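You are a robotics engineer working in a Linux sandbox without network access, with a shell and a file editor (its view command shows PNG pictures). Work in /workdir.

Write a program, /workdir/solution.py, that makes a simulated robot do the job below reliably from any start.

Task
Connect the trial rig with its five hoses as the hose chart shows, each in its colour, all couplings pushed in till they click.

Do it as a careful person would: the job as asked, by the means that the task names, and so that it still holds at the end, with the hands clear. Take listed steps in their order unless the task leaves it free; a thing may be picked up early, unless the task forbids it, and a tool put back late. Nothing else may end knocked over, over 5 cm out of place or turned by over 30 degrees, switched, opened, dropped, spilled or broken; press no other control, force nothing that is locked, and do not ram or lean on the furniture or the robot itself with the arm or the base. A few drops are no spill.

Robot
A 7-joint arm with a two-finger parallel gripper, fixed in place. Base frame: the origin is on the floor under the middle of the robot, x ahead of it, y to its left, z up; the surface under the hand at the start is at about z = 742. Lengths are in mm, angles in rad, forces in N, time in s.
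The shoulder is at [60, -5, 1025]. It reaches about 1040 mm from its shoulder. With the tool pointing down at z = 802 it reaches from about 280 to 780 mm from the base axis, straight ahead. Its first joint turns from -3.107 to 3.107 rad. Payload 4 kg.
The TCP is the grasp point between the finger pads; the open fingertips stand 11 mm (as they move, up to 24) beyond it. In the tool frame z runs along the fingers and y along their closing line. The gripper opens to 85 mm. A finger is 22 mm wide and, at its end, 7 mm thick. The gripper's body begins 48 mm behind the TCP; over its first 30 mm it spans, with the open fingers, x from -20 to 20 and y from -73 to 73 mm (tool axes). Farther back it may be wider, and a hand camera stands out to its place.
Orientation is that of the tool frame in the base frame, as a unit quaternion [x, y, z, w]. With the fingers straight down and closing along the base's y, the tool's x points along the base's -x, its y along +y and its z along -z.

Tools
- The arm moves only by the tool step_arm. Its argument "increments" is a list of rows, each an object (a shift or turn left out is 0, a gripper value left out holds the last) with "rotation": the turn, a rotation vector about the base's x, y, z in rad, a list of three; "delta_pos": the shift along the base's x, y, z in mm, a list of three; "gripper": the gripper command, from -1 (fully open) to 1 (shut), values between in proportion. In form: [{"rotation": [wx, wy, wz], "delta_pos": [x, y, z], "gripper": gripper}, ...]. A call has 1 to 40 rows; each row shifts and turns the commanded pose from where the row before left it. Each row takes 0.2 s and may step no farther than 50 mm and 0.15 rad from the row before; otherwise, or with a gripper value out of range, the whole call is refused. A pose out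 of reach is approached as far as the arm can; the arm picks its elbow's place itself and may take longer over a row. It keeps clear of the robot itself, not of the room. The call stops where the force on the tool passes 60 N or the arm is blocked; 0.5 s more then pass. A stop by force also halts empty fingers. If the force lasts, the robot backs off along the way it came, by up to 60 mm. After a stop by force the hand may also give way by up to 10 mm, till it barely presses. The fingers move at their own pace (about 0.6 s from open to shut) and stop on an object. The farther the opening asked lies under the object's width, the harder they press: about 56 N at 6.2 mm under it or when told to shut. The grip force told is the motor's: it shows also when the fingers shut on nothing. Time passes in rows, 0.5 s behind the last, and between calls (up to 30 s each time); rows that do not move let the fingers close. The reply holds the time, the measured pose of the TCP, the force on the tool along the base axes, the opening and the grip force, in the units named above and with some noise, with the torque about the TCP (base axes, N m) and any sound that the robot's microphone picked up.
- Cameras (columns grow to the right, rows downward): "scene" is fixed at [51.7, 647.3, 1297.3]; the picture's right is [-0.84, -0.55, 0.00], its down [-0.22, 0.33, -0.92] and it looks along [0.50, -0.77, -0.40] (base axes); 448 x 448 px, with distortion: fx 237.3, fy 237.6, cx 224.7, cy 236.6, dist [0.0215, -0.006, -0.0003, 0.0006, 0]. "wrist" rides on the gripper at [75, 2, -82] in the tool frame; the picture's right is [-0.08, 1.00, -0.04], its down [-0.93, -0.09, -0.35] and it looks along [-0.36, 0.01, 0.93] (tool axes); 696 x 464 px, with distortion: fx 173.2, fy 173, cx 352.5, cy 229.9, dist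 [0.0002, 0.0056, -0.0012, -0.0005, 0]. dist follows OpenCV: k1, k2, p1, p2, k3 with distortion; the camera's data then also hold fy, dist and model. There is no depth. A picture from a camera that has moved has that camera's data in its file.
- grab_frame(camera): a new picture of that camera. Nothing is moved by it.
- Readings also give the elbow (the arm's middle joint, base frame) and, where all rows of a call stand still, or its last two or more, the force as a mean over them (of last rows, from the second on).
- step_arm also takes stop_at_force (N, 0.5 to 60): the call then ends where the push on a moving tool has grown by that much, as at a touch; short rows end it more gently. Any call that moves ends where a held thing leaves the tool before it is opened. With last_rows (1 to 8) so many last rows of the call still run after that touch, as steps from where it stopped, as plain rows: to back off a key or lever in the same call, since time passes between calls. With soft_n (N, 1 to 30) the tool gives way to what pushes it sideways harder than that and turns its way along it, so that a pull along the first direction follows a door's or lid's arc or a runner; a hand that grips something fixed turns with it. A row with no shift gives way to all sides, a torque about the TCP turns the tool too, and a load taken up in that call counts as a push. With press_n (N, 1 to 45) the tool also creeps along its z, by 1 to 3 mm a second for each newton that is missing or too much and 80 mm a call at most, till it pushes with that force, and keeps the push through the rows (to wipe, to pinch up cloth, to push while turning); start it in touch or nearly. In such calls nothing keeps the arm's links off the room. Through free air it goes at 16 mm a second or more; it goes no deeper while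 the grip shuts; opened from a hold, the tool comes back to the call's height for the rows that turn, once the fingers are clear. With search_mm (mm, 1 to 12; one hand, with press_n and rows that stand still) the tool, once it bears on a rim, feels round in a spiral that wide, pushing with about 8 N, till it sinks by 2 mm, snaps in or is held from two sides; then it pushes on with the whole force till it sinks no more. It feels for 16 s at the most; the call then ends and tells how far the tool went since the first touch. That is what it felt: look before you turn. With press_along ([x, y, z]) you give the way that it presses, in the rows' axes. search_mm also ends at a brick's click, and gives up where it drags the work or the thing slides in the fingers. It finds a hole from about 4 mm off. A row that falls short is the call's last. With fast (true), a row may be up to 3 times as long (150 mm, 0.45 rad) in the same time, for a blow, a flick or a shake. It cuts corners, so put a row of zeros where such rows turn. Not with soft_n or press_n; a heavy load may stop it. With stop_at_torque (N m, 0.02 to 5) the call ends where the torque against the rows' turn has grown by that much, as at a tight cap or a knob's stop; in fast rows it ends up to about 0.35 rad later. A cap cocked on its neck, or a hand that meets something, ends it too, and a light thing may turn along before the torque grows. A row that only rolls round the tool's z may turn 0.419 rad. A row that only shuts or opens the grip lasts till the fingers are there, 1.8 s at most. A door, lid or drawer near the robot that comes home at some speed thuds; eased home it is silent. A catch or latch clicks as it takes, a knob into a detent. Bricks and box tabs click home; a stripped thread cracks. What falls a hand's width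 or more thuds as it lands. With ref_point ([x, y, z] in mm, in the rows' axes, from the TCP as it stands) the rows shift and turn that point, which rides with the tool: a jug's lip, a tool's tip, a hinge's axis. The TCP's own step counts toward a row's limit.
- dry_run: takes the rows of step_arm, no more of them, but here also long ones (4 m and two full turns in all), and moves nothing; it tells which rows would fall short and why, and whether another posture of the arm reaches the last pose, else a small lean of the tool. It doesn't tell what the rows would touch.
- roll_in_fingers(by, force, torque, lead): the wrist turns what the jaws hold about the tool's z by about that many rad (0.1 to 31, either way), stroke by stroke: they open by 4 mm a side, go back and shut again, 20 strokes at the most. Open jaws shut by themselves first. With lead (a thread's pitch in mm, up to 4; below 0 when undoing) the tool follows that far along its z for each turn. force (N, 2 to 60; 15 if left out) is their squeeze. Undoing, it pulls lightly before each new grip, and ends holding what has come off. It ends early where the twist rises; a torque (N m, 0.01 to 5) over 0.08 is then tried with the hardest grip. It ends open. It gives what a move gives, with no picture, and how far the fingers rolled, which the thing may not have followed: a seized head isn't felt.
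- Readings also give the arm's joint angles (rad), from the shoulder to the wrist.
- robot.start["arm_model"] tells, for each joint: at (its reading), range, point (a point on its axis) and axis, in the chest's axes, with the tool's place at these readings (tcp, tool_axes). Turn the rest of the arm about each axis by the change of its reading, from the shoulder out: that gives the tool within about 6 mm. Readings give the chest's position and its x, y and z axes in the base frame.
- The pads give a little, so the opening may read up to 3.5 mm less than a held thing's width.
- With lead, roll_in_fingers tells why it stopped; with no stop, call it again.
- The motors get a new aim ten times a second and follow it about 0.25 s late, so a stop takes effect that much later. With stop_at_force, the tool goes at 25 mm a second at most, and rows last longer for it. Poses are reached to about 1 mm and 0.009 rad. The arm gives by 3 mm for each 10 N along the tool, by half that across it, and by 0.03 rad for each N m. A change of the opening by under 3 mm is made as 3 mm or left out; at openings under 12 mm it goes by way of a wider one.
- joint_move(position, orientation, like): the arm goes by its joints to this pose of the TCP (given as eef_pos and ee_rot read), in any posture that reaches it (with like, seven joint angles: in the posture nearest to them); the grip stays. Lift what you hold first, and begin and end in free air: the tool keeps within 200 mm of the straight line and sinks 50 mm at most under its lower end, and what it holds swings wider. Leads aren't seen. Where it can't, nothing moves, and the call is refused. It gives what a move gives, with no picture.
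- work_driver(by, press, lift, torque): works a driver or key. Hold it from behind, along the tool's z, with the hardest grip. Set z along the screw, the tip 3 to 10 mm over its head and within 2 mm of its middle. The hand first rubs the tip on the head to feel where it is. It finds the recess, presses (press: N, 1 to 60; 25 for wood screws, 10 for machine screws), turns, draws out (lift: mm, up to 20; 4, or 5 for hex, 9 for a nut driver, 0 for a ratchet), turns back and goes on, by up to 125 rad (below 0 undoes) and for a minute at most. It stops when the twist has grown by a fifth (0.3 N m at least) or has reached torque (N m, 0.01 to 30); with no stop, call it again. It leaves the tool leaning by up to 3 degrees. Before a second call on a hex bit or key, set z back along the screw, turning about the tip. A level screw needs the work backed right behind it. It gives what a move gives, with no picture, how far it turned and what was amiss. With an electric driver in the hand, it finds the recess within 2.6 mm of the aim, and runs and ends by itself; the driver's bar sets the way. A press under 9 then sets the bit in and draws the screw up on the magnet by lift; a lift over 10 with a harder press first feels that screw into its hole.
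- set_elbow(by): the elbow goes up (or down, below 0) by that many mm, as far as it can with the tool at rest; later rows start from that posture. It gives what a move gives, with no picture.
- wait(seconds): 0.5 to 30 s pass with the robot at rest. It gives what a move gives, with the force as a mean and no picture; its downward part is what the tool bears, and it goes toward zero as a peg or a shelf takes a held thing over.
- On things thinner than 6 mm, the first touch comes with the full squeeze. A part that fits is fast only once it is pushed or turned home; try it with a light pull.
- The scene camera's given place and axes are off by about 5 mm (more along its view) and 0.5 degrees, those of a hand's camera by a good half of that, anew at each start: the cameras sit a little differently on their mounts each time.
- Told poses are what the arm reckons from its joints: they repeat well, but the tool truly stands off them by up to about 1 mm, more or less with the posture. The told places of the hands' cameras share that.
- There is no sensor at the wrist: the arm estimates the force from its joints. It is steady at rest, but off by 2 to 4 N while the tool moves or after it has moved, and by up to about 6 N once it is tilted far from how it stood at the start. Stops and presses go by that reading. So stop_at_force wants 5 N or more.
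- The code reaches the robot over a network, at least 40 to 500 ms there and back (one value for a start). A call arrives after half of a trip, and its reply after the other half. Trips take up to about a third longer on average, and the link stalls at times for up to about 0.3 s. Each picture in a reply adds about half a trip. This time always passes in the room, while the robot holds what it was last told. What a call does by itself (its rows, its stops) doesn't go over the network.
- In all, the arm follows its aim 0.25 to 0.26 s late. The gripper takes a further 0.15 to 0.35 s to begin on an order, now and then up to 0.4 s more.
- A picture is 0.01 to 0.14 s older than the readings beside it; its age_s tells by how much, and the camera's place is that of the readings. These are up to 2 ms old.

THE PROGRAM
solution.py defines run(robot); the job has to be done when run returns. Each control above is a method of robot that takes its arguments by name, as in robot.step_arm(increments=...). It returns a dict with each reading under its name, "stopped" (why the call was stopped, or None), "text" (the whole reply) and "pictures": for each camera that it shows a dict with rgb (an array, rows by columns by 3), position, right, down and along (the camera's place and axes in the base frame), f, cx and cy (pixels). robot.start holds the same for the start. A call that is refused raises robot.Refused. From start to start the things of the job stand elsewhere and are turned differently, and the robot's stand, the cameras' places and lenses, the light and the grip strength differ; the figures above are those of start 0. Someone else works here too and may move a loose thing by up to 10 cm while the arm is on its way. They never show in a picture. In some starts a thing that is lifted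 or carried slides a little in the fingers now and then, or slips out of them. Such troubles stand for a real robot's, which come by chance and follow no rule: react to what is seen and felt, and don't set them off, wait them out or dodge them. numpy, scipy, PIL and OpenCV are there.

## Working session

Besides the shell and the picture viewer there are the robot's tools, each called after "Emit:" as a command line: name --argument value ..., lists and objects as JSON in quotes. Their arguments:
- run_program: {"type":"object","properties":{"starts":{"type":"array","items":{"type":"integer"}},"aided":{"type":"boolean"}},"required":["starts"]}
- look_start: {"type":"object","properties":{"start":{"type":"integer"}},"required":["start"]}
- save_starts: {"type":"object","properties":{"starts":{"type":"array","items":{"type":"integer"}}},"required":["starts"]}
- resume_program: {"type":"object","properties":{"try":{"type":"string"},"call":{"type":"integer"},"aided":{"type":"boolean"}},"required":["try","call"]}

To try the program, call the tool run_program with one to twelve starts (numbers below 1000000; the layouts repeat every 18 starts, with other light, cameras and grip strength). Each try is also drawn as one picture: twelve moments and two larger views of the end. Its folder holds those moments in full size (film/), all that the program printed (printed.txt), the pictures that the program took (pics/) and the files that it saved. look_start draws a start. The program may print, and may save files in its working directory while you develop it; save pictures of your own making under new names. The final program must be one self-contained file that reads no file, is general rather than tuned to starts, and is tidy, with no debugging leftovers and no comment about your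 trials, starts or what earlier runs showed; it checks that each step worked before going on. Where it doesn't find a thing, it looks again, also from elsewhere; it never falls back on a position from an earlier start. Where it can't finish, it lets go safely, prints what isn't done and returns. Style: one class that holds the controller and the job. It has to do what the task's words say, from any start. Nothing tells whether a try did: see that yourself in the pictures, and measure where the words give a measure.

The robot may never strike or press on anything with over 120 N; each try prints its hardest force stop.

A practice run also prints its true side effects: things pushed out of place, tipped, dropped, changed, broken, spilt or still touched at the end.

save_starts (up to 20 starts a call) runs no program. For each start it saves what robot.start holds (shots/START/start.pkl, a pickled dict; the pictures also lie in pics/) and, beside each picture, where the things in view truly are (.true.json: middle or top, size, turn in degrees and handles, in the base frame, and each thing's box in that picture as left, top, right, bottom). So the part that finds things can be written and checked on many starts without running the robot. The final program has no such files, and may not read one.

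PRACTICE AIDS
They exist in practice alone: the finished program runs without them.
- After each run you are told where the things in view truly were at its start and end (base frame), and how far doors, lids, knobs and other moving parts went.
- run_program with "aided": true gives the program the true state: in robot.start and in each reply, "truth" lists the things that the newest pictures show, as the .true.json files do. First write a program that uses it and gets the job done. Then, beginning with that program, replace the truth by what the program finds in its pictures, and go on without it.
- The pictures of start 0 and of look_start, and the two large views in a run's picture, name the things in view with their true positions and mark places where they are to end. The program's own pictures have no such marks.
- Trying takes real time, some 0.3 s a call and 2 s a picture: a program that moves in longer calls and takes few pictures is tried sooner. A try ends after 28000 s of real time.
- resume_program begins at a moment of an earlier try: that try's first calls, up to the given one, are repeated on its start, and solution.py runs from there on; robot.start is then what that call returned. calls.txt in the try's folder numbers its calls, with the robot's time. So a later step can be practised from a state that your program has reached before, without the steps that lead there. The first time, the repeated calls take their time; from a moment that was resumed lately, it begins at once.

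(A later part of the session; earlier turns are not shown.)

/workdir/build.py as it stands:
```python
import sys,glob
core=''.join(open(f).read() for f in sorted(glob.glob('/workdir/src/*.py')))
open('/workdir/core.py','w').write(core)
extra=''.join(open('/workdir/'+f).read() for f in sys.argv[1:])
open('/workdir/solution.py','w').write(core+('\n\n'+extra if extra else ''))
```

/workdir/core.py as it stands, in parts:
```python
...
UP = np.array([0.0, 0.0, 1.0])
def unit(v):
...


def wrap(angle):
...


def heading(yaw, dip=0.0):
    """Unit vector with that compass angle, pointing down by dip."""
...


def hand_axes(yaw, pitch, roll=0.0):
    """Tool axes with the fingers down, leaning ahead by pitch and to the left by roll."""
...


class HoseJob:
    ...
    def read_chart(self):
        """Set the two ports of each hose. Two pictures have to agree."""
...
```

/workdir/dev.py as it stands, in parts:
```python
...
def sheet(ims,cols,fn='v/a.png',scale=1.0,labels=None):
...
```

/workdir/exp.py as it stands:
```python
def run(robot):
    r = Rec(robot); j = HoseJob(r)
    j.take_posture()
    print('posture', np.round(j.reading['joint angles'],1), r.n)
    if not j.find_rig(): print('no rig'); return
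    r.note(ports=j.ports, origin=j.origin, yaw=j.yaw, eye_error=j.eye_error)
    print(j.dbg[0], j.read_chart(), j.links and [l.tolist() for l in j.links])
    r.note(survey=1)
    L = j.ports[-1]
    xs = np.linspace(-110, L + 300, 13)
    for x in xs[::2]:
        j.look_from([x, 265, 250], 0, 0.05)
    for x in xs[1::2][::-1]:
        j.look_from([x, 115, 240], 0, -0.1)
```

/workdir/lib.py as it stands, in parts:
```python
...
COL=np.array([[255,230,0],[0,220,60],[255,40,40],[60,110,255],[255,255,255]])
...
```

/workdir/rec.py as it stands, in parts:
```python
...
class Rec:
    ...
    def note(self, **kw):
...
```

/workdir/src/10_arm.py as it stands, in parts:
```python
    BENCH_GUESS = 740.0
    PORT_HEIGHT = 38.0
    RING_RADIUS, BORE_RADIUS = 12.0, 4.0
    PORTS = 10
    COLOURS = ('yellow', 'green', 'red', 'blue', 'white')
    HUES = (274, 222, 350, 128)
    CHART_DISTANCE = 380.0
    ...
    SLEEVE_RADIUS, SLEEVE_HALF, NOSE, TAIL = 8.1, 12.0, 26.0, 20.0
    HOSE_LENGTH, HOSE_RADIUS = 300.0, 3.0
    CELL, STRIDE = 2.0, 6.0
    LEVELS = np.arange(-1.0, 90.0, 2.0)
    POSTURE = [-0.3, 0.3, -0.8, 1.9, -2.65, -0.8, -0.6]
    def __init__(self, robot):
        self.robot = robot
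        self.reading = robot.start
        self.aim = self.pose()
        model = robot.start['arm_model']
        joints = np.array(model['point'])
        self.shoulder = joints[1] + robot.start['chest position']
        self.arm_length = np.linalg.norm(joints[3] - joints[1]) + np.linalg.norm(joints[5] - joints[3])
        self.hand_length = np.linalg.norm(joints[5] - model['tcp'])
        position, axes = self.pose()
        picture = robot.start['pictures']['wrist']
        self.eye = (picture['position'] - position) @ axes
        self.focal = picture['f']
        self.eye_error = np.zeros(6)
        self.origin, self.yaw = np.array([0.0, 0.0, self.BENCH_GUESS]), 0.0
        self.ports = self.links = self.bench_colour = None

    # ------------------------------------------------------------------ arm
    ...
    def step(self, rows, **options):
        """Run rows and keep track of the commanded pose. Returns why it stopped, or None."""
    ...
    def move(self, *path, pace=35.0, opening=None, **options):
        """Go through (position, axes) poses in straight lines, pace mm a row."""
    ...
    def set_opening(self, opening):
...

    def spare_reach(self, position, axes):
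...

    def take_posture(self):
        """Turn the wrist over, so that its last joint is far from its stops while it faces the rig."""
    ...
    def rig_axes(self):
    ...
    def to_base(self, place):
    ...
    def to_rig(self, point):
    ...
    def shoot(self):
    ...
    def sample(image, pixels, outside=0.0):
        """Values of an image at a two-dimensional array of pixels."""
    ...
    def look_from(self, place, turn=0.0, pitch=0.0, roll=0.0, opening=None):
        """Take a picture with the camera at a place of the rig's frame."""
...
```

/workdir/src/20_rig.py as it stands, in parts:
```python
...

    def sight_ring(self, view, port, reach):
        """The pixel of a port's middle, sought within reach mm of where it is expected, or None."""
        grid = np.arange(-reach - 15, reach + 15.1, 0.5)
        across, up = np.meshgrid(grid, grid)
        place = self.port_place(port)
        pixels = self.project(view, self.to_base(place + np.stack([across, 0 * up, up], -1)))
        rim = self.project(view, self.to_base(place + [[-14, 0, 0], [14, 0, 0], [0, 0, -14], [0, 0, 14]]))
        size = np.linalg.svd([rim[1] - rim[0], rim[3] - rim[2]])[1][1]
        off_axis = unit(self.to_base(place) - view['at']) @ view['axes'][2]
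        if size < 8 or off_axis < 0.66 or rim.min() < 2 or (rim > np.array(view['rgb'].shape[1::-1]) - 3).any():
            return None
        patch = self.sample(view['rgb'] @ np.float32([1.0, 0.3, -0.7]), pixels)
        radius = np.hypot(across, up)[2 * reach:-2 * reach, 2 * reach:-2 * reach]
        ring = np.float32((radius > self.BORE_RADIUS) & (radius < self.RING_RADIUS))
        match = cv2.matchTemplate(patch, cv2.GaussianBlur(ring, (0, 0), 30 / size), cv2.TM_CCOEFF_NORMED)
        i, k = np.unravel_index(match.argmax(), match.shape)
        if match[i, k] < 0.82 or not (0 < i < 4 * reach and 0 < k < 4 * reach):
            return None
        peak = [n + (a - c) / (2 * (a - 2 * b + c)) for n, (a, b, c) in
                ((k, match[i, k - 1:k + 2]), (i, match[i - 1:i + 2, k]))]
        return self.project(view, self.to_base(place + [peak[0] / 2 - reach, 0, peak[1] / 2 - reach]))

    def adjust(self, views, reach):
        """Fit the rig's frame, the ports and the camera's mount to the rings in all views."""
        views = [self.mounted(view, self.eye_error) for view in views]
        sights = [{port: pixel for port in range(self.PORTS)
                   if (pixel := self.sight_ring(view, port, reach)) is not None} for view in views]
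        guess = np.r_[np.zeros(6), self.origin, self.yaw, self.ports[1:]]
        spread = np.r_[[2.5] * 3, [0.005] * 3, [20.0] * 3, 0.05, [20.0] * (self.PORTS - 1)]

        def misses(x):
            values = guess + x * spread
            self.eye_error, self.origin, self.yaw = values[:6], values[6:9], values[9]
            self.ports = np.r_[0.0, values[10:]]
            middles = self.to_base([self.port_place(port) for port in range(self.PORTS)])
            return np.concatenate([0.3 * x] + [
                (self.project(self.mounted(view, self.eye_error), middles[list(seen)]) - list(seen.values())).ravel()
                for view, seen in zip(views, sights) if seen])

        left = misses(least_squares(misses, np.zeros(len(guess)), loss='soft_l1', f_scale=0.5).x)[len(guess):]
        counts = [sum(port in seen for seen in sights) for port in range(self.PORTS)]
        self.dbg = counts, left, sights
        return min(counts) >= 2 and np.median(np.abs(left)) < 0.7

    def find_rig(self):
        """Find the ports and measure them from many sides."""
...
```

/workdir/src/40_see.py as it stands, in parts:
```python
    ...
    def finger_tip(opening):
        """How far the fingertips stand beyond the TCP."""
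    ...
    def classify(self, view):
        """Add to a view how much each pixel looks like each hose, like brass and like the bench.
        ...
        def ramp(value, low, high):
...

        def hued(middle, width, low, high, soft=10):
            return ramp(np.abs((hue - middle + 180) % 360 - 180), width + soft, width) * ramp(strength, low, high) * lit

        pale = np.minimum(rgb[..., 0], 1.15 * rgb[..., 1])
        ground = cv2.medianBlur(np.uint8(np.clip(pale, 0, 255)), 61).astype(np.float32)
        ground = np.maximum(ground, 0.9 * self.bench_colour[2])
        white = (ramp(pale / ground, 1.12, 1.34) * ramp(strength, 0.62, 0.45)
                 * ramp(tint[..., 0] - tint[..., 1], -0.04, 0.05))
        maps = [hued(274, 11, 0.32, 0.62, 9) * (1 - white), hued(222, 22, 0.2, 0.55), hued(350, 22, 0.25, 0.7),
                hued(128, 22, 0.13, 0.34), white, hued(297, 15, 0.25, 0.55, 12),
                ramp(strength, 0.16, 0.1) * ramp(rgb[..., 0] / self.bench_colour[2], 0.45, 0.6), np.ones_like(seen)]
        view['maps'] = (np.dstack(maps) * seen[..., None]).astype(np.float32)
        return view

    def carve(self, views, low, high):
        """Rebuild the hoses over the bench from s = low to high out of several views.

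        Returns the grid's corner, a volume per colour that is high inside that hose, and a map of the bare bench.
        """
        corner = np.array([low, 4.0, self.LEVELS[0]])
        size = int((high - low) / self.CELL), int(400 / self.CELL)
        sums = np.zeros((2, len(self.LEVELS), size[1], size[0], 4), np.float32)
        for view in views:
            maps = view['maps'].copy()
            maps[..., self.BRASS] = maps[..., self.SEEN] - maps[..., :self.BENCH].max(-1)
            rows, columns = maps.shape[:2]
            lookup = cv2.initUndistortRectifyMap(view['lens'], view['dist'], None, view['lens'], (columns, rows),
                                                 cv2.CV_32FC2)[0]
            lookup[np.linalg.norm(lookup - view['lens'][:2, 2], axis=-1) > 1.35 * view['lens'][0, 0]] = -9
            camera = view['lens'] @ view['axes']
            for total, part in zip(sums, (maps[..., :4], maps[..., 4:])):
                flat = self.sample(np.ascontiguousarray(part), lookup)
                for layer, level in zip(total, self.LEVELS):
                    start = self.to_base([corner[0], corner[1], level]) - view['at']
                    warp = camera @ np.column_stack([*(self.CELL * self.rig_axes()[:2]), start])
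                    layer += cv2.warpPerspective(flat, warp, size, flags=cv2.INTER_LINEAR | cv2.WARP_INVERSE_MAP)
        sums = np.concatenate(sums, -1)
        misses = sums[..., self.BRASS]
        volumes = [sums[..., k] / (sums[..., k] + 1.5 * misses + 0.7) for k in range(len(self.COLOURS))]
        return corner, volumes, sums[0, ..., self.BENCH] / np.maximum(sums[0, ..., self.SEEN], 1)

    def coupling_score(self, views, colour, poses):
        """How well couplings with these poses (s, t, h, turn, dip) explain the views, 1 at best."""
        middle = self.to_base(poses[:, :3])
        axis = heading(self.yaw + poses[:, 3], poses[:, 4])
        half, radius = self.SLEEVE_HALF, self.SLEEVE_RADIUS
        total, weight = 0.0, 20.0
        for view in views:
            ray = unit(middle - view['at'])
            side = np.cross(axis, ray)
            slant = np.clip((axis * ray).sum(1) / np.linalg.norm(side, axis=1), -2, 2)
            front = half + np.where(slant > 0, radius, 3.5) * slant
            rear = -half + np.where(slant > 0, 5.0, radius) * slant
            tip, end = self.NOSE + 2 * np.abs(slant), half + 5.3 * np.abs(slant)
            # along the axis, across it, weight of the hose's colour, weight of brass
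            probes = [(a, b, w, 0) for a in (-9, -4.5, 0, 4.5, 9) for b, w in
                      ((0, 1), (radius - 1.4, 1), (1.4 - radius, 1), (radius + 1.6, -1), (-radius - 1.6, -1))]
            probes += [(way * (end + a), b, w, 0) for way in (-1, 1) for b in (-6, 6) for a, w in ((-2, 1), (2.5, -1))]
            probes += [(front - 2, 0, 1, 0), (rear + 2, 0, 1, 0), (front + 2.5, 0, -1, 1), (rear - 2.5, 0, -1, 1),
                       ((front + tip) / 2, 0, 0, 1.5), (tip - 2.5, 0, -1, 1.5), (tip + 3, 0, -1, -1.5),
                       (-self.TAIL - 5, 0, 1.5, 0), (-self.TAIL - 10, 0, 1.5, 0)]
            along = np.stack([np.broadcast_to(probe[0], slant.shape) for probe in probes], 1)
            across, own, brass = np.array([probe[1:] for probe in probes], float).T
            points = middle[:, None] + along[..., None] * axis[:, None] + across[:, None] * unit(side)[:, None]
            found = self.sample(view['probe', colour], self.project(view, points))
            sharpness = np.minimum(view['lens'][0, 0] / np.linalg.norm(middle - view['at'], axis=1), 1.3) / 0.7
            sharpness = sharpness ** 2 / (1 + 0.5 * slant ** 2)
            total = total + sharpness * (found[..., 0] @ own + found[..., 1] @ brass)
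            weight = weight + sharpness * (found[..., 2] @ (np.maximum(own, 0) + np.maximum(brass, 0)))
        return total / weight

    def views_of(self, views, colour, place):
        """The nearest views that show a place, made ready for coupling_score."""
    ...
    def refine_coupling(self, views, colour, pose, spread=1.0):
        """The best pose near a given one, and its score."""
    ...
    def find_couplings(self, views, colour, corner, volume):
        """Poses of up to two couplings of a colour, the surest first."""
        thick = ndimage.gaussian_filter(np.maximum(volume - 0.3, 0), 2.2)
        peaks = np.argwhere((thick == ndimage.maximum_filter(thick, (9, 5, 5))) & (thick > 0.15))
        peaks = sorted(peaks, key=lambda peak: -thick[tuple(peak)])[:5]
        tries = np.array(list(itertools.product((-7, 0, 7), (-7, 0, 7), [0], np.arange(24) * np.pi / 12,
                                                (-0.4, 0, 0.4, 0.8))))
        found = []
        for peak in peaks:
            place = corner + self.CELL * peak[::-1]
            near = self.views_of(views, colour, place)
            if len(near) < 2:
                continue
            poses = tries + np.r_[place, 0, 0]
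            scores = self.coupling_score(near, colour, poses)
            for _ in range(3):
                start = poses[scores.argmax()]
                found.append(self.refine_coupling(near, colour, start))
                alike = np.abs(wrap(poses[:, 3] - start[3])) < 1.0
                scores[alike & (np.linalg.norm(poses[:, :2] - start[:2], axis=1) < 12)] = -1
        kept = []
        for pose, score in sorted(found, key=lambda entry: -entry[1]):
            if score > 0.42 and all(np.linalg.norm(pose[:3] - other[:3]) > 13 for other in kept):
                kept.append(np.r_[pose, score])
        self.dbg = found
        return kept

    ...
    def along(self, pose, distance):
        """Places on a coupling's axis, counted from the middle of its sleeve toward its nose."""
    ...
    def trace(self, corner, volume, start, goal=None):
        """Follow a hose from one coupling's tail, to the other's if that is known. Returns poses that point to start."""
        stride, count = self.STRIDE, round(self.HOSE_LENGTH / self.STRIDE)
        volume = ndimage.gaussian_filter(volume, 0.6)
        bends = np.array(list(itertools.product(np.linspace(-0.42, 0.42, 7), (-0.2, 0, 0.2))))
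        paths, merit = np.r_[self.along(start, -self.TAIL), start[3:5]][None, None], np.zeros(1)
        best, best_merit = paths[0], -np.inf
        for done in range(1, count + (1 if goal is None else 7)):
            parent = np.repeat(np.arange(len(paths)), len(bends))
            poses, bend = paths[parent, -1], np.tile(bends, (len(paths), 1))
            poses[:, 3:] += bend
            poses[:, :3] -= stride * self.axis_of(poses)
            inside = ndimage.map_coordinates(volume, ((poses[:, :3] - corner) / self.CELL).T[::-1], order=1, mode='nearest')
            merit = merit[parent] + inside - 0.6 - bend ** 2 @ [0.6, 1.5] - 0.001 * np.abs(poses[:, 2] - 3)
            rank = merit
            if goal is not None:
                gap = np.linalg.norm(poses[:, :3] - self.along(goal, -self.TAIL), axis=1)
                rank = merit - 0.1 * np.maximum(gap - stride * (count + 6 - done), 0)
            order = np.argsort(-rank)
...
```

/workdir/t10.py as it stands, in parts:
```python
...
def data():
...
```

```bash
cd /workdir && cat > ed.py <<'EOF'
def sub(fn,a,b):
    fn='/workdir/src/'+fn
    s=open(fn).read(); assert s.count(a)==1,(fn,s.count(a),a); open(fn,'w').write(s.replace(a,b))
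def cut(fn,a,b,new):
    fn='/workdir/src/'+fn
    s=open(fn).read(); i=s.index(a); k=s.index(b,i+1) if b else len(s); open(fn,'w').write(s[:i]+new+s[k:])
EOF
python3 - <<'EOF'
from ed import *
cut('40_see.py','        def hued(','        view[\'maps\'] =','''        def hued(middle, width, low, high, soft=10):
            return ramp(np.abs((hue - middle + 180) % 360 - 180), width + soft, width) * ramp(strength, low, high) * lit

        light = rgb[..., 0] / self.bench_colour[2]
        pale = np.minimum(rgb[..., 0], 1.15 * rgb[..., 1])
        ground = cv2.medianBlur(np.uint8(np.clip(pale, 0, 255)), 61).astype(np.float32)
        ground = np.maximum(ground, 0.9 * self.bench_colour[2])
        white = (ramp(pale / ground, 1.12, 1.34) * ramp(strength, 0.46, 0.34)
                 * ramp(tint[..., 0] - tint[..., 1], -0.04, 0.05))
        gloss = 10 * np.clip(light - 1.5, -0.4, 0.6)  # yellow and brass are close in hue, but yellow is brighter
        yellow, green, red, blue = self.HUES
        maps = [hued(yellow + gloss, 11, 0.28, 0.5, 8) * (1 - white), hued(green, 22, 0.2, 0.55),
                hued(red, 22, 0.25, 0.7), hued(blue, 24, 0.13, 0.34), white, hued(303 + gloss, 14, 0.25, 0.55),
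                ramp(strength, 0.16, 0.1) * ramp(light, 0.45, 0.6), np.ones_like(seen)]
''')
sub('10_arm.py','HUES = (274, 222, 350, 128)','HUES = (275, 226, 349, 126)')
sub('10_arm.py','LEVELS = np.arange(-1.0, 90.0, 2.0)','LEVELS = np.arange(-30.0, 86.0, 2.0)')
sub('10_arm.py','300.0, 3.0','312.0, 3.0')
sub('40_see.py','''        return corner, volumes, sums[0, ..., self.BENCH] / np.maximum(sums[0, ..., self.SEEN], 1)''','''        top = sums[np.abs(self.LEVELS).argmin()]
        return corner, volumes, top[..., self.BENCH] / np.maximum(top[..., self.SEEN], 1)''')
sub('40_see.py','np.linspace(-0.42, 0.42, 7)','np.linspace(-0.4, 0.4, 9)')
sub('40_see.py','bend ** 2 @ [0.6, 1.5]','3 * (bend ** 2).sum(1)')
sub('40_see.py','(-0.2, 0, 0.2))','(-0.15, 0, 0.15))')
EOF
python3 build.py rec.py exp.py
cat > t8.py <<'EOF'
from t10 import *
ims=[]
for st,j,V in data():
    t0=time.time(); V=[j.classify(v) for v in V]; t1=time.time()
    corner,vols,bench=j.carve(V,-120,780); t2=time.time()
    im=np.dstack([bench*70]*3).astype(np.uint8); im=cv2.resize(im,None,fx=2,fy=2)
    side=np.zeros((60,im.shape[1],3),np.uint8)
    truth=[t for v in V for t in v['truth']]
    out=[]
    for k,vol in enumerate(vols):
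        C=j.find_couplings(V,k,corner,vol)
        P=j.trace(corner,vol,C[0],C[1])
        for p in (P[:,:3]-corner).astype(int): cv2.circle(im,(p[0],p[1]),2,COL[k].tolist(),-1); cv2.circle(side,(p[0],60-p[2]),1,COL[k].tolist(),-1)
        for c in C:
            q=j.along(c,26)-corner; p=j.along(c,-20)-corner
            cv2.arrowedLine(im,(int(p[0]),int(p[1])),(int(q[0]),int(q[1])),(255,0,255),2,tipLength=.2)
        out.append('%d %d %.1f %s'%(len(P)-1,np.linalg.norm(P[-1,:3]-j.along(C[1],-20)),P[-1,3]-P[0,3],np.array(C)[:,5]))
    print(st,' | '.join(out))
    ims.append(np.vstack([im,side]))
print('time',round(t1-t0,1),round(t2-t1,1),round(time.time()-t2,1))
sheet(ims,3,scale=0.55)
EOF
python3 t8.py
```

```text
0 53 0 -2.7 [0.7  0.56] | 52 2 -2.8 [0.78 0.77] | 52 3 -3.2 [0.74 0.73] | 52 1 3.1 [0.72 0.72] | 52 1 2.7 [0.73 0.72]
2 53 1 -2.7 [0.75 0.74] | 52 2 3.0 [0.87 0.86] | 52 3 -3.2 [0.85 0.83] | 52 2 3.7 [0.72 0.7 ] | 52 0 -3.3 [0.82 0.81]
3 52 3 3.1 [0.61 0.61] | 52 1 3.1 [0.81 0.81] | 53 1 3.0 [0.85 0.85] | 52 2 -3.2 [0.81 0.8 ] | 52 0 2.3 [0.77 0.76]
5 52 5 3.4 [0.83 0.81] | 52 0 -3.1 [0.93 0.93] | 52 4 3.1 [0.92 0.91 0.43] | 52 1 -3.2 [0.86 0.85] | 52 0 -3.5 [0.81 0.81]
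8 53 1 3.3 [0.76 0.75] | 52 0 3.9 [0.87 0.87 0.42] | 53 1 -3.2 [0.83 0.82] | 52 2 3.3 [0.84 0.82] | 52 1 -3.3 [0.81 0.76]
9 53 2 -3.3 [0.75 0.74] | 52 2 -3.2 [0.83 0.83] | 53 0 3.0 [0.79 0.79] | 52 2 3.8 [0.76 0.75 0.43] | 52 0 3.3 [0.77 0.76]
1 52 2 -2.7 [0.71 0.63] | 52 2 -3.3 [0.78 0.78] | 53 2 -2.6 [0.83 0.82] | 52 2 -3.1 [0.76 0.74] | 52 1 -3.1 [0.76 0.72]
13 52 3 -3.2 [0.67 0.6 ] | 52 1 -3.1 [0.8  0.78] | 52 3 2.6 [0.83 0.81] | 52 2 -3.1 [0.79 0.77] | 52 1 3.2 [0.74 0.73]
22 53 1 -2.9 [0.73 0.71] | 52 3 -3.2 [0.7  0.69] | 53 0 3.1 [0.74 0.69] | 53 1 -3.0 [0.72 0.72] | 52 1 3.2 [0.69 0.66]
26 53 1 -3.2 [0.85 0.85 0.45 0.44] | 52 1 3.9 [0.91 0.9  0.47] | 53 0 3.1 [0.91 0.9 ] | 52 1 3.3 [0.89 0.89] | 53 0 -3.4 [0.9  0.86]
28 53 2 -2.6 [0.76 0.73] | 52 0 3.3 [0.84 0.83] | 52 4 3.3 [0.81 0.77] | 52 1 -3.4 [0.78 0.77] | 52 0 -2.9 [0.77 0.74]
time 0.4 1.8 5.1
```

View /workdir/v/a.png

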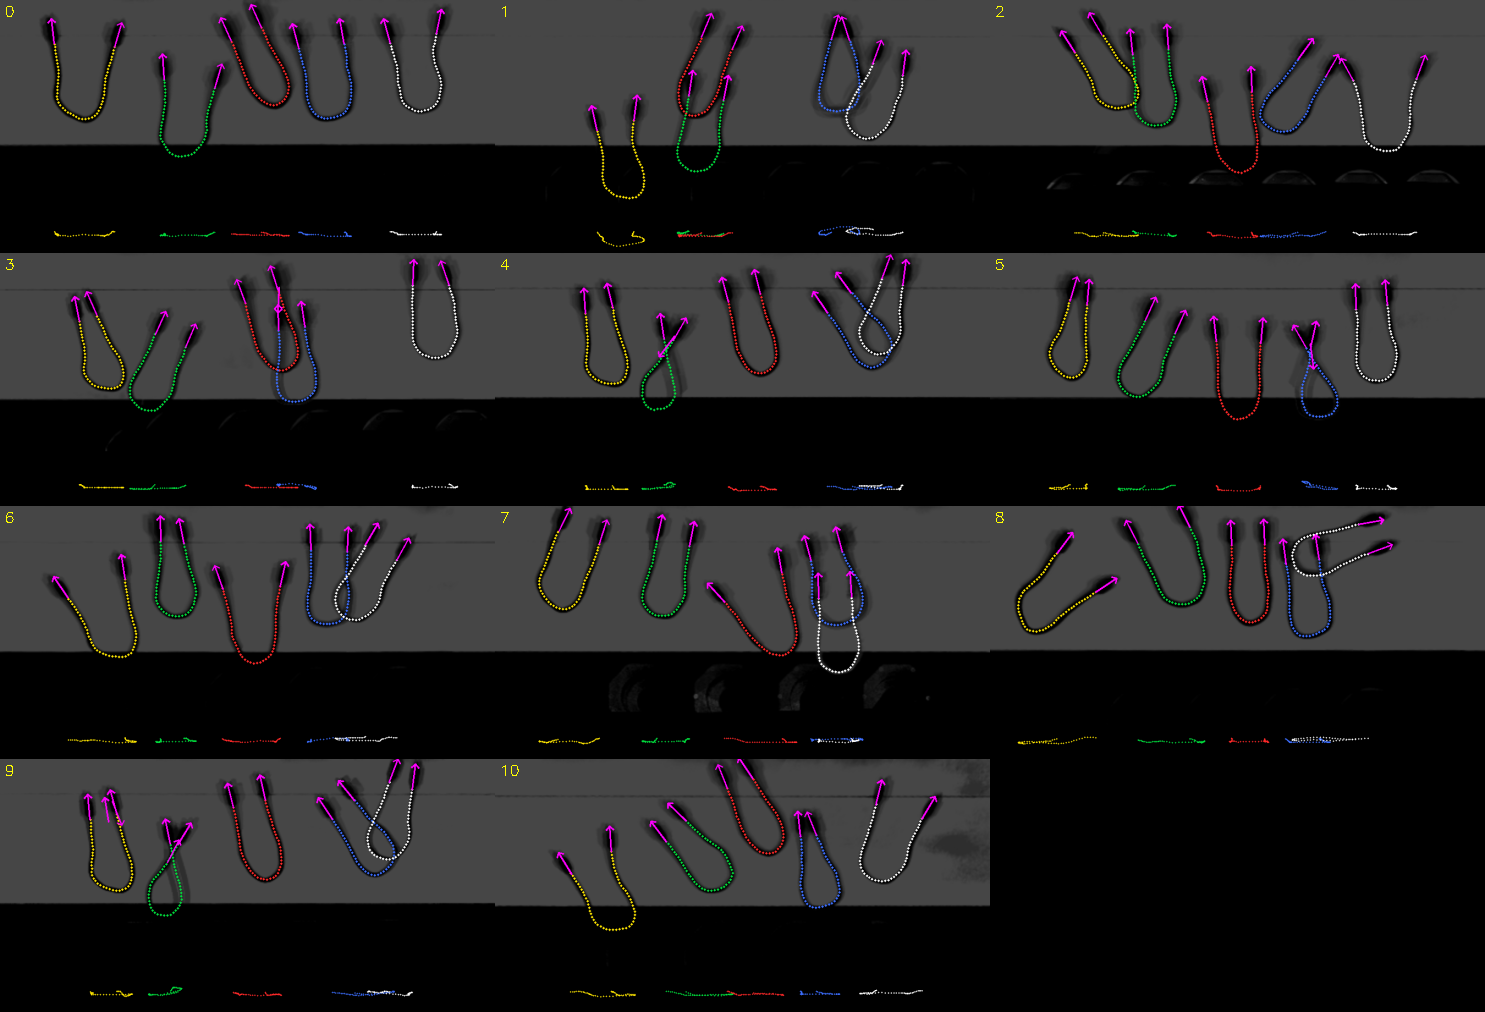

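```bash
cd /workdir && python3 - <<'EOF'
from ed import *
cut('40_see.py','    def carve(','    def coupling_score(','''    def carve(self, views, low, high):
        """Rebuild the hoses over the bench from s = low to high out of several views.

        Returns the grid's corner, a volume per colour that is high inside that hose, and a map of the bare bench.
        """
        corner = np.array([low, -80.0, self.LEVELS[0]])
        s, t = np.meshgrid(np.arange(low, high, self.CELL), np.arange(corner[1], 410, self.CELL))
        sheets = []
        for view in views:
            maps = view['maps'].copy()
            maps[..., self.BRASS] = maps[..., self.SEEN] - maps[..., :self.BENCH].max(-1)
            lookup = cv2.initUndistortRectifyMap(view['lens'], view['dist'], None, view['lens'], maps.shape[1::-1],
                                                 cv2.CV_32FC2)[0]
            lookup[np.linalg.norm(lookup - view['lens'][:2, 2], axis=-1) > 1.35 * view['lens'][0, 0]] = -9
            sheets.append([self.sample(np.ascontiguousarray(half), lookup) for half in np.dsplit(maps, 2)])
        volumes, bench = np.zeros((len(self.COLOURS), len(self.LEVELS), *s.shape), np.float32), None
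        for layer, level in enumerate(self.LEVELS):
            sums = np.zeros((2, *s.shape, 4), np.float32)
            for view, halves in zip(views, sheets):
                start = self.to_base([corner[0], corner[1], level]) - view['at']
                warp = view['lens'] @ view['axes'] @ np.column_stack([*(self.CELL * self.rig_axes()[:2]), start])
                for total, half in zip(sums, halves):
                    total += cv2.warpPerspective(half, warp, s.shape[::-1], flags=cv2.INTER_LINEAR | cv2.WARP_INVERSE_MAP)
            *hits, misses, bare, seen = cv2.split(sums[0]) + cv2.split(sums[1])
            volumes[:, layer] = hits / (hits + 1.5 * misses + 0.7)
            if level == 0:
                bench = bare / np.maximum(seen, 1)
        volumes[..., (t < 4) & self.beside_rig(s)] = 0
        return corner, volumes, bench

''')
sub('40_see.py','        self.dbg = found\n','')
sub('20_rig.py','        self.dbg = counts, left, sights\n','')
sub('20_rig.py','''    def sight_ring(''','''    def beside_rig(self, s):
        return (s > -self.UNIT_SIZE) & (s < self.ports[-1] + self.UNIT_SIZE)

    def sight_ring(''')
sub('10_arm.py','    PORT_HEIGHT = 38.0\n','    PORT_HEIGHT, UNIT_SIZE = 38.5, 72.0\n')
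sub('10_arm.py','''        self.ports = self.links = self.bench_colour = None
''','''        self.ports = self.links = self.plan = self.bench_colour = self.bench_span = None
        self.ends, self.bodies = [], {}
        self.clicked, self.misses, self.parked = set(), [], []
        self.random = np.random.default_rng(0)
''')
s=open('src/40_see.py').read()
s+='''    def find_hose(self, views, colour, corner, volume):
        """The ends of a hose. Each has the hose's body as balls (s, t, h, radius), counted from its own nose."""
        poses = self.find_couplings(views, colour, corner, volume)
        if not poses:
            return []
        for pair in itertools.combinations(poses[:3], 2):
            path = self.trace(corner, volume, *pair)
            if np.linalg.norm(path[-1, :3] - self.along(pair[1], -self.TAIL)) < 10:
                whole = True
                break
        else:
            pair, whole = [pose for pose in poses[:2] if pose[5] > 0.5], False
            path = self.trace(corner, volume, poses[0])
        heads = [np.column_stack([self.along(pose, self.OUTLINE[0]), self.OUTLINE[1]]) for pose in pair]
        hose = np.column_stack([path[:, :3], np.full(len(path), self.HOSE_RADIUS)])
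        body = np.vstack(heads[:1] + [hose] + [head[::-1] for head in heads[1:]])
        curl = path[-1, 3] - path[0, 3]
        return [{'colour': colour, 'pose': pose[:5], 'body': body[::way], 'side': way * np.copysign(1, curl),
                 'whole': whole, 'plain': whole and 1.6 < abs(curl) < 4.6, 'port': self.port_of(pose)}
                for pose, way in zip(pair, (1, -1))]

    def port_of(self, pose):
        """The port in which a coupling's nose is, or None."""
        s, t, h = self.along(pose, self.NOSE)
        port = int(np.abs(self.ports - s).argmin())
        return port if t < -3 and np.hypot(s - self.ports[port], h - self.PORT_HEIGHT) < 10 else None

    def survey(self, low, high):
        """Look over the bench from s = low to high and note how the hoses lie."""
        stations = np.linspace(low, high, int((high - low) / 90) + 2) + self.random.uniform(-20, 20)
        views = [self.look_from([s, 265, 250], pitch=0.05, opening=self.WIDE) for s in stations[::2]]
        views += [self.look_from([s, 115, 240], pitch=-0.1) for s in stations[1::2][::-1]]
        views = [self.classify(view) for view in views]
        corner, volumes, bench = self.carve(views, low - 200, high + 300)
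        self.ends = [end for colour, volume in enumerate(volumes) for end in self.find_hose(views, colour, corner, volume)]
        self.bodies = {end['colour']: end['body'] for end in self.ends}
        t = corner[1] + self.CELL * np.arange(len(bench))
        bare = np.flatnonzero(bench[(t > 30) & (t < 220)].mean(0) > 0.5)
        self.bench_span = corner[0] + self.CELL * bare[[0, -1]] if len(bare) else self.ports[[0, -1]]

'''
open('src/40_see.py','w').write(s)
sub('10_arm.py','    HOSE_LENGTH,','    OUTLINE = np.array([[22.5, 16, 6, 0, -6, -15], [3.5, 3.5, 8.5, 8.5, 8.5, 4.5]])\n    WIDE = 85.0\n    CARRY_HEIGHT, HOP_HEIGHT = 310.0, 78.0\n    HOSE_LENGTH,')
EOF
cat > src/50_grip.py <<'EOF'
    # ---------------------------------------------------------------- grips

    def hand_at(self, grip, pose):
        """The hand's pose that holds the gripped part at a pose (s, t, h, turn, dip)."""
        axes = hand_axes(self.yaw + pose[3], grip['lean'] - pose[4])
        place = self.to_base(self.along(np.asarray(pose, float), grip['shift']))
        return place - (self.finger_tip(2 * grip['radius']) - grip['depth']) * axes[:, 2], axes

    def clearance(self, hand, opening, balls):
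        """The least gap between the hand, with all that is between its fingers, and some balls."""
        x, y, z = ((self.to_base(balls[:, :3]) - hand[0]) @ hand[1]).T
        back = self.finger_tip(opening) - z
        gaps = []
        for start, width, thickness in ((0, 11, 6.5), (9, 11, 12.5), (35, 20, 15), (41, 20, 32), (55, 20, 45)):
            beyond = np.array([np.abs(x) - width, np.abs(y) - opening / 2 - thickness, start - back])
            gaps.append(np.linalg.norm(np.maximum(beyond, 0), axis=0) + np.minimum(beyond.max(0), 0))
        gaps.append(np.linalg.norm(np.array([x, y, z]).T - self.eye, axis=1) - 25)
        return np.min(gaps - balls[:, 3], initial=20)

    def can_stand(self, hand):
        """Whether the hand reaches a pose and keeps off the rig there."""
        corners = [(x, y * side, z) for side in (-1, 1) for xs, y, z in
                   (((-11, 11), 22, 24), ((-20, 20), 45, -12), ((-40, 40), 60, -55), ((-70, 100), 45, -95)) for x in xs]
        s, t, h = self.to_rig(hand[0] + np.array(corners) @ hand[1].T).T
        hits = self.beside_rig(s) & (((t < 1) & (h < self.UNIT_SIZE + 10)) | (t < -55))
        return self.spare_reach(*hand) > 8 and not hits.any()

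    def grips(self, end):
        """All ways to take a hose near one end. Those marked as true hold the coupling so that it can be plugged."""
        body = end['body']
        run = np.r_[0, np.cumsum(np.linalg.norm(np.diff(body[:, :3], axis=0), axis=1))] - self.OUTLINE[0, 0]
        others = [other for colour, other in self.bodies.items() if colour != end['colour']]
        # pose of the part, shift of the fingers along it, its radius, how far it is behind the sleeve, cost
        spots = [(end['pose'], shift, self.SLEEVE_RADIUS, 0, cost) for shift, cost in
                 ((-3, 0), (-6, 1), (-9, 3), (-14, 5), (4, 2), (11, 5))] + [(end['pose'], -25, 4.5, 0, 6)]
        for k in range(10, len(body) // 2, 2):
            s, t, h = unit(body[k - 2, :3] - body[k + 2, :3])
            spots.append((np.r_[body[k, :3], np.arctan2(-s, -t), -np.arcsin(h)], 0, self.HOSE_RADIUS, run[k], 6 + k / 5))
        for (pose, shift, radius, behind, cost), pitch, margin in itertools.product(
                spots, (-0.15, 0.0, 0.1, 0.2, 0.3, 0.4, 0.5, 0.6), (7, 5, 3)):
            balls = np.vstack(others + [body[(run > behind - shift + 30) | ((run < behind - 30) & (behind > 0))]])
            backward = abs(wrap(pose[3])) > self.MOST_TURN
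            pose = np.r_[pose[:3], wrap(pose[3] + np.pi * backward), -pose[4] if backward else pose[4]]
            shift = -shift if backward else shift
            depth = min(8.0, (max(self.along(pose, shift)[2], radius) - 11 * abs(np.sin(pitch))) / np.cos(pitch))
            grip = {'end': end, 'pose': pose, 'shift': shift, 'radius': radius, 'behind': behind, 'backward': backward,
                    'lean': pitch + pose[4], 'depth': depth, 'opening': 2 * (radius + margin)}
            hand = self.hand_at(grip, pose)
            if depth < 1.5 or not self.can_stand(hand):
                continue
            grip['gap'] = self.clearance(hand, grip['opening'], balls)
            grip['true'] = -10 < shift < 0 and not backward and 0.22 < grip['lean'] < 0.7
            tried = sum(np.linalg.norm(place - self.along(pose, shift)) < 5 for place in self.misses)
            grip['cost'] = (cost + 0.5 * (7 - margin) + 3 * max(0, 2 - grip['gap']) + 5 * abs(grip['lean'] - 0.25)
                            + 0.5 * max(0, 4 - depth) + 4 * tried)
            yield grip

    def overlaid(self, end):
        """For each hose that lies on this one, how much it is in the way when this end is lifted."""
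        body, found = end['body'], {}
        for colour, other in {**self.bodies, end['colour']: body}.items():
            apart = np.linalg.norm(body[:, None, :2] - other[:, :2], axis=-1)
            under, over = np.nonzero((apart < 0.75 * (body[:, 3:] + other[:, 3])) & (other[:, 2] > body[:, 2:3] + 2))
            if colour == end['colour']:
                under = under[over > under + 12]
            if len(under):
                found[colour] = 20 - 8 * under.min() / len(body)
        return found

EOF
cat > src/60_hand.py <<'EOF'
    # ------------------------------------------------------------- handling

    def within_reach(self, hand):
        position, axes = hand
        while self.spare_reach(position, axes) < 15:
            position = position + 5 * unit((self.shoulder - position) * [1, 1, 0])
        return position, axes

    def drawn_back(self, hand, distance):
        return hand[0] - distance * hand[1][:, 2], hand[1]

    def settle(self):
        """Take out what the hand stands off its commanded pose. Returns the correction."""
        error = np.clip(self.aim[0] - self.pose()[0], -3, 3)
        aim = self.aim
        self.step([{'delta_pos': error.tolist()}])
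        self.aim = aim

    def take(self, grip):
        """Look at the coupling from close by and take hold. Returns whether the hand holds what it should."""
        end = grip['end']
        s, t, _ = end['pose'][:3]
        views = [self.look_from([s + ds, t + dt, 190], pitch=pitch)
                 for ds, dt, pitch in ((-90, 50, 0.0), (0, 130, 0.35), (90, 50, 0.0))]
        views = self.views_of([self.classify(view) for view in views], end['colour'], end['pose'][:3])
        pose, score = self.refine_coupling(views, end['colour'], end['pose'], 0.5)
        if score < 0.4 or np.linalg.norm(pose[:3] - end['pose'][:3]) > 7:
            return False
        if not grip['behind']:
            change = np.r_[pose[:3] - end['pose'][:3], wrap(pose[3] - end['pose'][3]), pose[4] - end['pose'][4]]
            change[4] *= not grip['backward']
            grip.update(pose=grip['pose'] + change, lean=grip['lean'] + change[4], depth=min(8, grip['depth'] + change[2]))
        hand = self.hand_at(grip, grip['pose'])
        self.move(self.within_reach(self.drawn_back(hand, 100)), opening=grip['opening'])
        self.move(self.within_reach(self.drawn_back(hand, 50)))
        self.move(self.drawn_back(hand, 15), pace=5, stop_at_force=15)
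        if self.reading['stopped'] or self.move(hand, pace=2.5, stop_at_force=15):
            return False
        self.set_opening(0)
        grip['width'] = self.reading['opening']
        self.shoot()
        return -4 < grip['width'] - 2 * grip['radius'] < 2.5

    def carry(self, grip, *poses, **options):
        """Move the held part through poses. Returns whether it got there, still held."""
        stopped = self.move(*[self.within_reach(self.hand_at(grip, pose)) for pose in poses], **options)
        return not stopped and self.reading['opening'] > grip['width'] - 2.5

    def fly(self, grip, s, t, turn=0.0):
        """Lift a hose, wholly unless its other end is plugged in, and bring it over a place."""
        pose = grip['pose']
        tied = any(end['colour'] == grip['end']['colour'] and end['port'] is not None for end in self.ends)
        height = self.HOP_HEIGHT if tied else self.CARRY_HEIGHT
        start = [pose[0], max(pose[1], 40), max(pose[2] + 10, self.HOP_HEIGHT), pose[3], 0]
        top = [pose[0], np.clip(pose[1], 55, 130), height, pose[3], 0]
        return (self.carry(grip, start, top, pace=16, **({'stop_at_force': 12} if tied else {}))
                and self.carry(grip, [s, t, height, turn, 0], pace=20, **({'stop_at_force': 12} if tied else {})))

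    def let_go(self, grip):
        self.set_opening(2 * grip['radius'] + 10)
        self.aim = self.pose()
        clear = self.drawn_back(self.aim, 60)
        self.move(clear, self.within_reach((clear[0] + UP * max(0, 150 - self.to_rig(clear[0])[2]), clear[1])), pace=20)

    def park(self, grip, s, t):
        """Lay the held hose down with its coupling at s, t."""
        turn = np.copysign(self.MOST_TURN, grip['pose'][3]) * grip['backward']
        t_held = t + min(grip['behind'], 120)
        return (self.fly(grip, s, t, turn) and self.carry(grip, [s, t_held, 40, turn, 0], pace=14)
                and self.carry(grip, [s, t_held, 11, turn, 0], pace=4, stop_at_force=15))

    def plug(self, grip, port, s):
        """Bring the held coupling down at s, so that the rest of the hose lands well, and push it into its port."""
        mouth = self.ports[port]
        if grip['end']['port'] is None:
            if not (self.fly(grip, s, 55) and self.carry(grip, [s, 55, self.HOP_HEIGHT, 0, 0], pace=14)
                    and self.carry(grip, [s, 40, 60, 0, 0], [mouth, 40, 55, 0, 0],
                                   [mouth, self.NOSE + 8, self.PORT_HEIGHT, 0, 0], pace=5, stop_at_force=15)):
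                return False
        self.settle()
        self.shoot()
        return self.push_home(grip, port)

    def push_home(self, grip, port):
        def at(t):
            return self.hand_at(grip, [self.ports[port], t, self.PORT_HEIGHT, 0, 0])

        def short():
            return (at(self.SLEEVE_HALF)[0] - self.pose()[0]) @ heading(self.yaw)

        def clicked():
            return 'snap' in str(self.reading.get('heard'))

        if self.move(at(self.SLEEVE_HALF + 6), pace=1.2, stop_at_force=9) and short() > 11:
            self.shoot()
            self.step([{}] * 2, press_n=10, search_mm=5, press_along=heading(self.yaw).tolist())
        for depth in (3, 0, -2, -4, -6, -8):
            if clicked():
                break
            self.move(at(self.SLEEVE_HALF + depth), pace=1.2, stop_at_force=45)
        done = clicked()
        self.shoot()
        if done:
            self.clicked.add(port)
        self.move(at(self.SLEEVE_HALF + short()))
        return done

EOF
cat > src/70_plan.py <<'EOF'
    # ----------------------------------------------------------------- plan

    def make_plan(self):
        """Order the hoses so that each one's free end finds bare bench beside its first port.

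        Each entry has the colour, the s at which to come down for each port that may be the first, and the
        stretch of the bench that has to be clear.
        """
        def lane(colour, port, side):
            others = [self.links[other] for other in left if other != colour]
            if any(low < port < high for low, high in others):
                return 0.0
            gaps = side * (self.ports[np.array(others, int).ravel()] - self.ports[port])
            return np.min(gaps[gaps > 0], initial=2 * self.LEG_GAP)

        left, self.plan = list(range(len(self.COLOURS))), []
        while left:
            lanes = {colour: [(lane(colour, port, side), port, side) for port, side in zip(self.links[colour], (1, -1))]
                     for colour in left}
            colour = max(left, key=lambda colour: max(lanes[colour]))
            landings = {port: self.ports[port] + side * (width / 2 - self.LEG_GAP)
                        for width, port, side in lanes[colour] if width >= max(lanes[colour])[0]}
            marks = [*(self.ports[self.links[colour]] + [-22, 22]), *landings.values()]
            self.plan.insert(0, (colour, landings, (min(marks), max(marks))))
            left.remove(colour)

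    def undone(self):
        return [entry for entry in self.plan if not self.clicked.issuperset(self.links[entry[0]])]

    def is_loose(self, colour):
        return colour in self.bodies and all(end['port'] is None for end in self.ends if end['colour'] == colour) \
            and self.clicked.isdisjoint(self.links[colour])

    def in_the_way(self, colour, stretch):
        """The loose hoses that have to be moved before this one is plugged in."""
        found = {other for other, body in self.bodies.items() if other != colour
                 and ((body[:, 0] > stretch[0]) & (body[:, 0] < stretch[1]) & (body[:, 1] < 230)).any()}
        found = set(filter(self.is_loose, found))
        for _ in self.COLOURS:
            for end in self.ends:
                if end['colour'] == colour or end['colour'] in found:
                    found |= set(filter(self.is_loose, self.overlaid(end)))
        return {other for other in found if self.parked.count(other) < 4}

    def free_place(self, grip):
        """Where (s, t) to lay a hose down so that it lies alone and doesn't hinder those that come before it."""
        end = grip['end']
        colour, side = end['colour'], end['side']
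        balls = np.vstack([np.zeros((0, 4))] + [body for other, body in self.bodies.items() if other != colour])
        if not self.is_loose(colour):
            balls, anchor = np.vstack([balls, end['body'][-15:]]), end['body'][-1, 0]
            upright = dict(grip, lean=0.3, shift=0, depth=4)
            return max(itertools.product(anchor + side * np.arange(30, 145, 5), (60, 80)), key=lambda place:
                       self.clearance(self.hand_at(upright, [*place, self.SLEEVE_RADIUS, 0, 0]), 30, balls))
        before = itertools.takewhile(lambda entry: entry[0] != colour, self.undone())
        stretches = [entry[2] for entry in before]

        def cost(s):
            low, high = sorted([s - side * 15, s + side * (self.LEG_GAP + 10)])
            beyond = max(self.bench_span[0] + 30 - low, high - self.bench_span[1] + 30, 0)
            beyond += max(0, 30 - self.spare_reach(*self.hand_at(grip, [low, 70, 10, 0, 0])))
            crowd = np.max(np.minimum(balls[:, 0] - low, high - balls[:, 0]) + 28, initial=0)
            hinders = sum(max(0, min(high - a, b - low, 30) + 5) / (1 + k) for k, (a, b) in enumerate(stretches))
            return 5 * beyond + 2 * crowd + hinders + abs(s - end['pose'][0]) / 200

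        return min(np.arange(*self.bench_span, 5), key=cost), 70

    def best_plug(self, colour, landings):
        """The best (grip, port, s to come down at) for the next end of a hose, or None."""
        ends = [end for end in self.ends if end['colour'] == colour]
        free = [port for port in self.links[colour] if port not in self.clicked]
        stuck = [end for end in ends if end['port'] in free]
        choices = []
        for end in stuck or [end for end in ends if end['port'] is None]:
            port = end['port'] if stuck else free[0 if end['side'] > 0 else -1]
            first = len(free) == 2 and not stuck
            if first and not (port in landings and (end['plain'] or self.parked.count(colour) > 2)):
                continue
            seat = [self.ports[port], self.SLEEVE_HALF - 8, self.PORT_HEIGHT, 0, 0]
            choices += [(grip, port, landings[port] if first else self.ports[port]) for grip in self.grips(end)
                        if grip['true'] and (stuck or grip['gap'] > -1 - self.parked.count(colour))
                        and self.spare_reach(*self.hand_at(grip, seat)) > 12]
        return min(choices, key=lambda choice: choice[0]['cost'], default=None)

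    def advance(self):
        """Do the one next thing: lay a hose out of the way, or plug an end in."""
        colour, landings, stretch = self.undone()[0]
        movers = self.in_the_way(colour, stretch)
        choice = None if movers else self.best_plug(colour, landings)
        if choice:
            (grip, *goal), act = choice, self.plug
        else:
            ends = [end for end in self.ends if end['colour'] in (movers or {colour}) and end['port'] is None]
            grips = [(grip['cost'] + burden, grip) for end in ends for burden in [sum(self.overlaid(end).values())]
                     for grip in self.grips(end)]
            if not grips:
                return
            grip, act = min(grips, key=lambda entry: entry[0])[1], self.park
            goal = self.free_place(grip)
        if self.take(grip):
            if act(grip, *goal) and not choice:
                self.parked.append(grip['end']['colour'])
        else:
            self.misses.append(self.along(grip['pose'], grip['shift']))
        self.let_go(grip)

    def connect(self):
        low, high = -60.0, self.ports[-1] + 60
        for _ in range(self.ROUNDS):
            self.survey(low, high)
            for colour, ports in enumerate(self.links):
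                ends = [end for end in self.ends if end['colour'] == colour and end['whole']]
                if ends:
                    self.clicked -= set(ports) - {end['port'] for end in ends}
            if not self.undone():
                return
            if len(self.ends) < self.PORTS and high - low < self.ports[-1] + 500:
                low, high = -160.0, self.ports[-1] + 380
                continue
            self.advance()
            spread = np.concatenate([body[:, 0] for body in self.bodies.values()]
                                    + [self.to_rig(self.pose()[0])[0] + [-60, 60]])
            low, high = max(min(spread.min(), -30), -160), max(spread.max(), self.ports[-1] + 30)

    def run(self):
        self.take_posture()
        if not self.find_rig():
            return print('Not done: the row of ports was not found; no hose is connected.')
        if not self.read_chart():
            return print('Not done: the hose chart could not be read; no hose is connected.')
        self.make_plan()
        self.connect()
        for colour, _, _ in self.undone():
            print(f'Not done: the {self.COLOURS[colour]} hose is not connected at both ends.')
EOF
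python3 - <<'EOF'
from ed import *
sub('10_arm.py','    WIDE = 85.0\n','    WIDE, MOST_TURN, LEG_GAP, ROUNDS = 85.0, 1.8, 90.0, 40\n')
EOF
cat > exp.py <<'EOF'
class Dev(HoseJob):
    ROUNDS = 22
    def log(self, *a):
        with open('log.txt', 'a') as f: print('[%d t%d]' % (self.robot.n, self.reading['time_s']), *a, file=f)
    def make_plan(self):
        super().make_plan()
        self.robot.note(ports=self.ports, origin=self.origin, yaw=self.yaw, eye_error=self.eye_error, links=self.links, plan=self.plan)
        self.log('plan', [(self.COLOURS[c], self.links[c].tolist()) for c, l, z in self.plan], 'f', self.focal)
    def survey(self, low, high):
        n = self.robot.n; super().survey(low, high)
        self.robot.note(survey=(n, low, high), ends=self.ends, bodies=self.bodies, bench_span=self.bench_span, clicked=set(self.clicked), parked=list(self.parked), misses=list(self.misses))
        bad = [self.COLOURS[c] for c in range(5) if sum(e['colour'] == c and e['whole'] for e in self.ends) < 2]
        if bad: self.log('survey: not whole', bad)
    def take(self, grip):
        n = self.robot.n; ok = super().take(grip)
        self.robot.note(take=n, grip=grip, ok=ok)
        self.log('take', self.COLOURS[grip['end']['colour']], np.round(grip['pose'][:3]), np.round(grip['pose'][3:], 2), ' '.join('%s %.1f' % (k[:3], grip.get(k, -1)) for k in ('shift', 'behind', 'lean', 'opening', 'gap', 'width')), 'F%d' % self.reading['gripper_force'], 'ok' if ok else 'FAIL %s' % self.reading['stopped'])
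        return ok
    def park(self, grip, s, t):
        ok = super().park(grip, s, t); self.log('  park', round(s), t, 'ok' if ok else 'FAIL %s' % self.reading['stopped']); return ok
    def plug(self, grip, port, s):
        n = self.robot.n; ok = super().plug(grip, port, s)
        self.robot.note(plug=n, port=port, ok=ok, grip=grip)
        self.log('  plug', port, 'ok' if ok else 'FAIL %s' % self.reading['stopped']); return ok
def run(robot):
    t = time.time(); j = Dev(Rec(robot)); j.run()
    print('clicked', len(j.clicked), 'parked', len(j.parked), 'misses', len(j.misses), 'wall', round(time.time() - t))
EOF
python3 build.py rec.py exp.py
cat > t11.py <<'EOF'
from t10 import *
for st,j,V in data():
    if st not in (0,2,8,9,22): continue
    it=iter(V); j.look_from=lambda *a,**k: next(it)
    n=len(V); t=time.time(); j.survey(-60,-60+90*(n-2)+1) 
    j.links=[np.array(x) for x in [[0,3],[2,5],[6,8],[1,4],[7,9]]]; j.make_plan()
    if st==0: print(j.plan)
    print(st,time.time()-t,j.bench_span,[(e['colour'],int(e['pose'][0]),int(e['side']),j.overlaid(e)) for e in j.ends])
    def take(g): print('  take',g['end']['colour'],{k:np.round(v,2) for k,v in g.items() if k!='end'}); return True
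    j.take=take; j.park=lambda g,s,t: print('  park',s,t); j.plug=lambda g,p,s: print('  plug',p,s); j.let_go=lambda g:0
    t=time.time(); j.advance(); print(time.time()-t)
    for c,l,z in j.plan:
        ch=j.best_plug(c,l); print('    ',c,ch and (ch[1],round(ch[0]['lean'],2),ch[0]['shift'],ch[0]['opening'],round(ch[0]['gap'],1)))
EOF
python3 t11.py 2>&1 | sed 's/np.float64//g; s/np.int64//g'
```

```text
[(3, {(1): (93.93706729086584), (4): (271.00858740063376)}, ((71.93706729086584), (293.00858740063376))), (1, {(5): (397.186859641526)}, ((124.22486535707017), (397.186859641526))), (0, {(0): (-43.03146635456708)}, ((-43.03146635456708), (240.6892641417899))), (2, {(6): (394.6003485564095), (8): (534.5717216757907)}, ((372.6003485564095), (556.5717216757907))), (4, {(9): (679.3412376786434)}, ((424.058136909089), (679.3412376786434)))]
0 11.683815479278564 [-260. 1052.] [(0, 94, -1, {}), (0, -23, 1, {}), (1, 276, -1, {}), (1, 177, 1, {}), (2, 347, -1, {}), (2, 292, 1, {}), (3, 418, 1, {}), (3, 501, -1, {}), (4, 584, 1, {}), (4, 677, -1, {})]
Traceback (most recent call last):
numpy._core._exceptions._UFuncOutputCastingError: Cannot cast ufunc 'multiply' output from dtype('float64') to dtype('bool') with casting rule 'same_kind'

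During handling of the above exception, another exception occurred:

Traceback (most recent call last):
  File "/workdir/t11.py", line 11, in <module>
    t=time.time(); j.advance(); print(time.time()-t)
                   ~~~~~~~~~^^
  File "/workdir/core.py", line 901, in advance
    if self.take(grip):
       ~~~~~~~~~^^^^^^
  File "/workdir/t11.py", line 9, in take
    def take(g): print('  take',g['end']['colour'],{k:np.round(v,2) for k,v in g.items() if k!='end'}); return True
                                                      ~~~~~~~~^^^^^
numpy._core._exceptions._UFuncOutputCastingError: Cannot cast ufunc 'multiply' output from dtype('float64') to dtype('bool') with casting rule 'same_kind'
```

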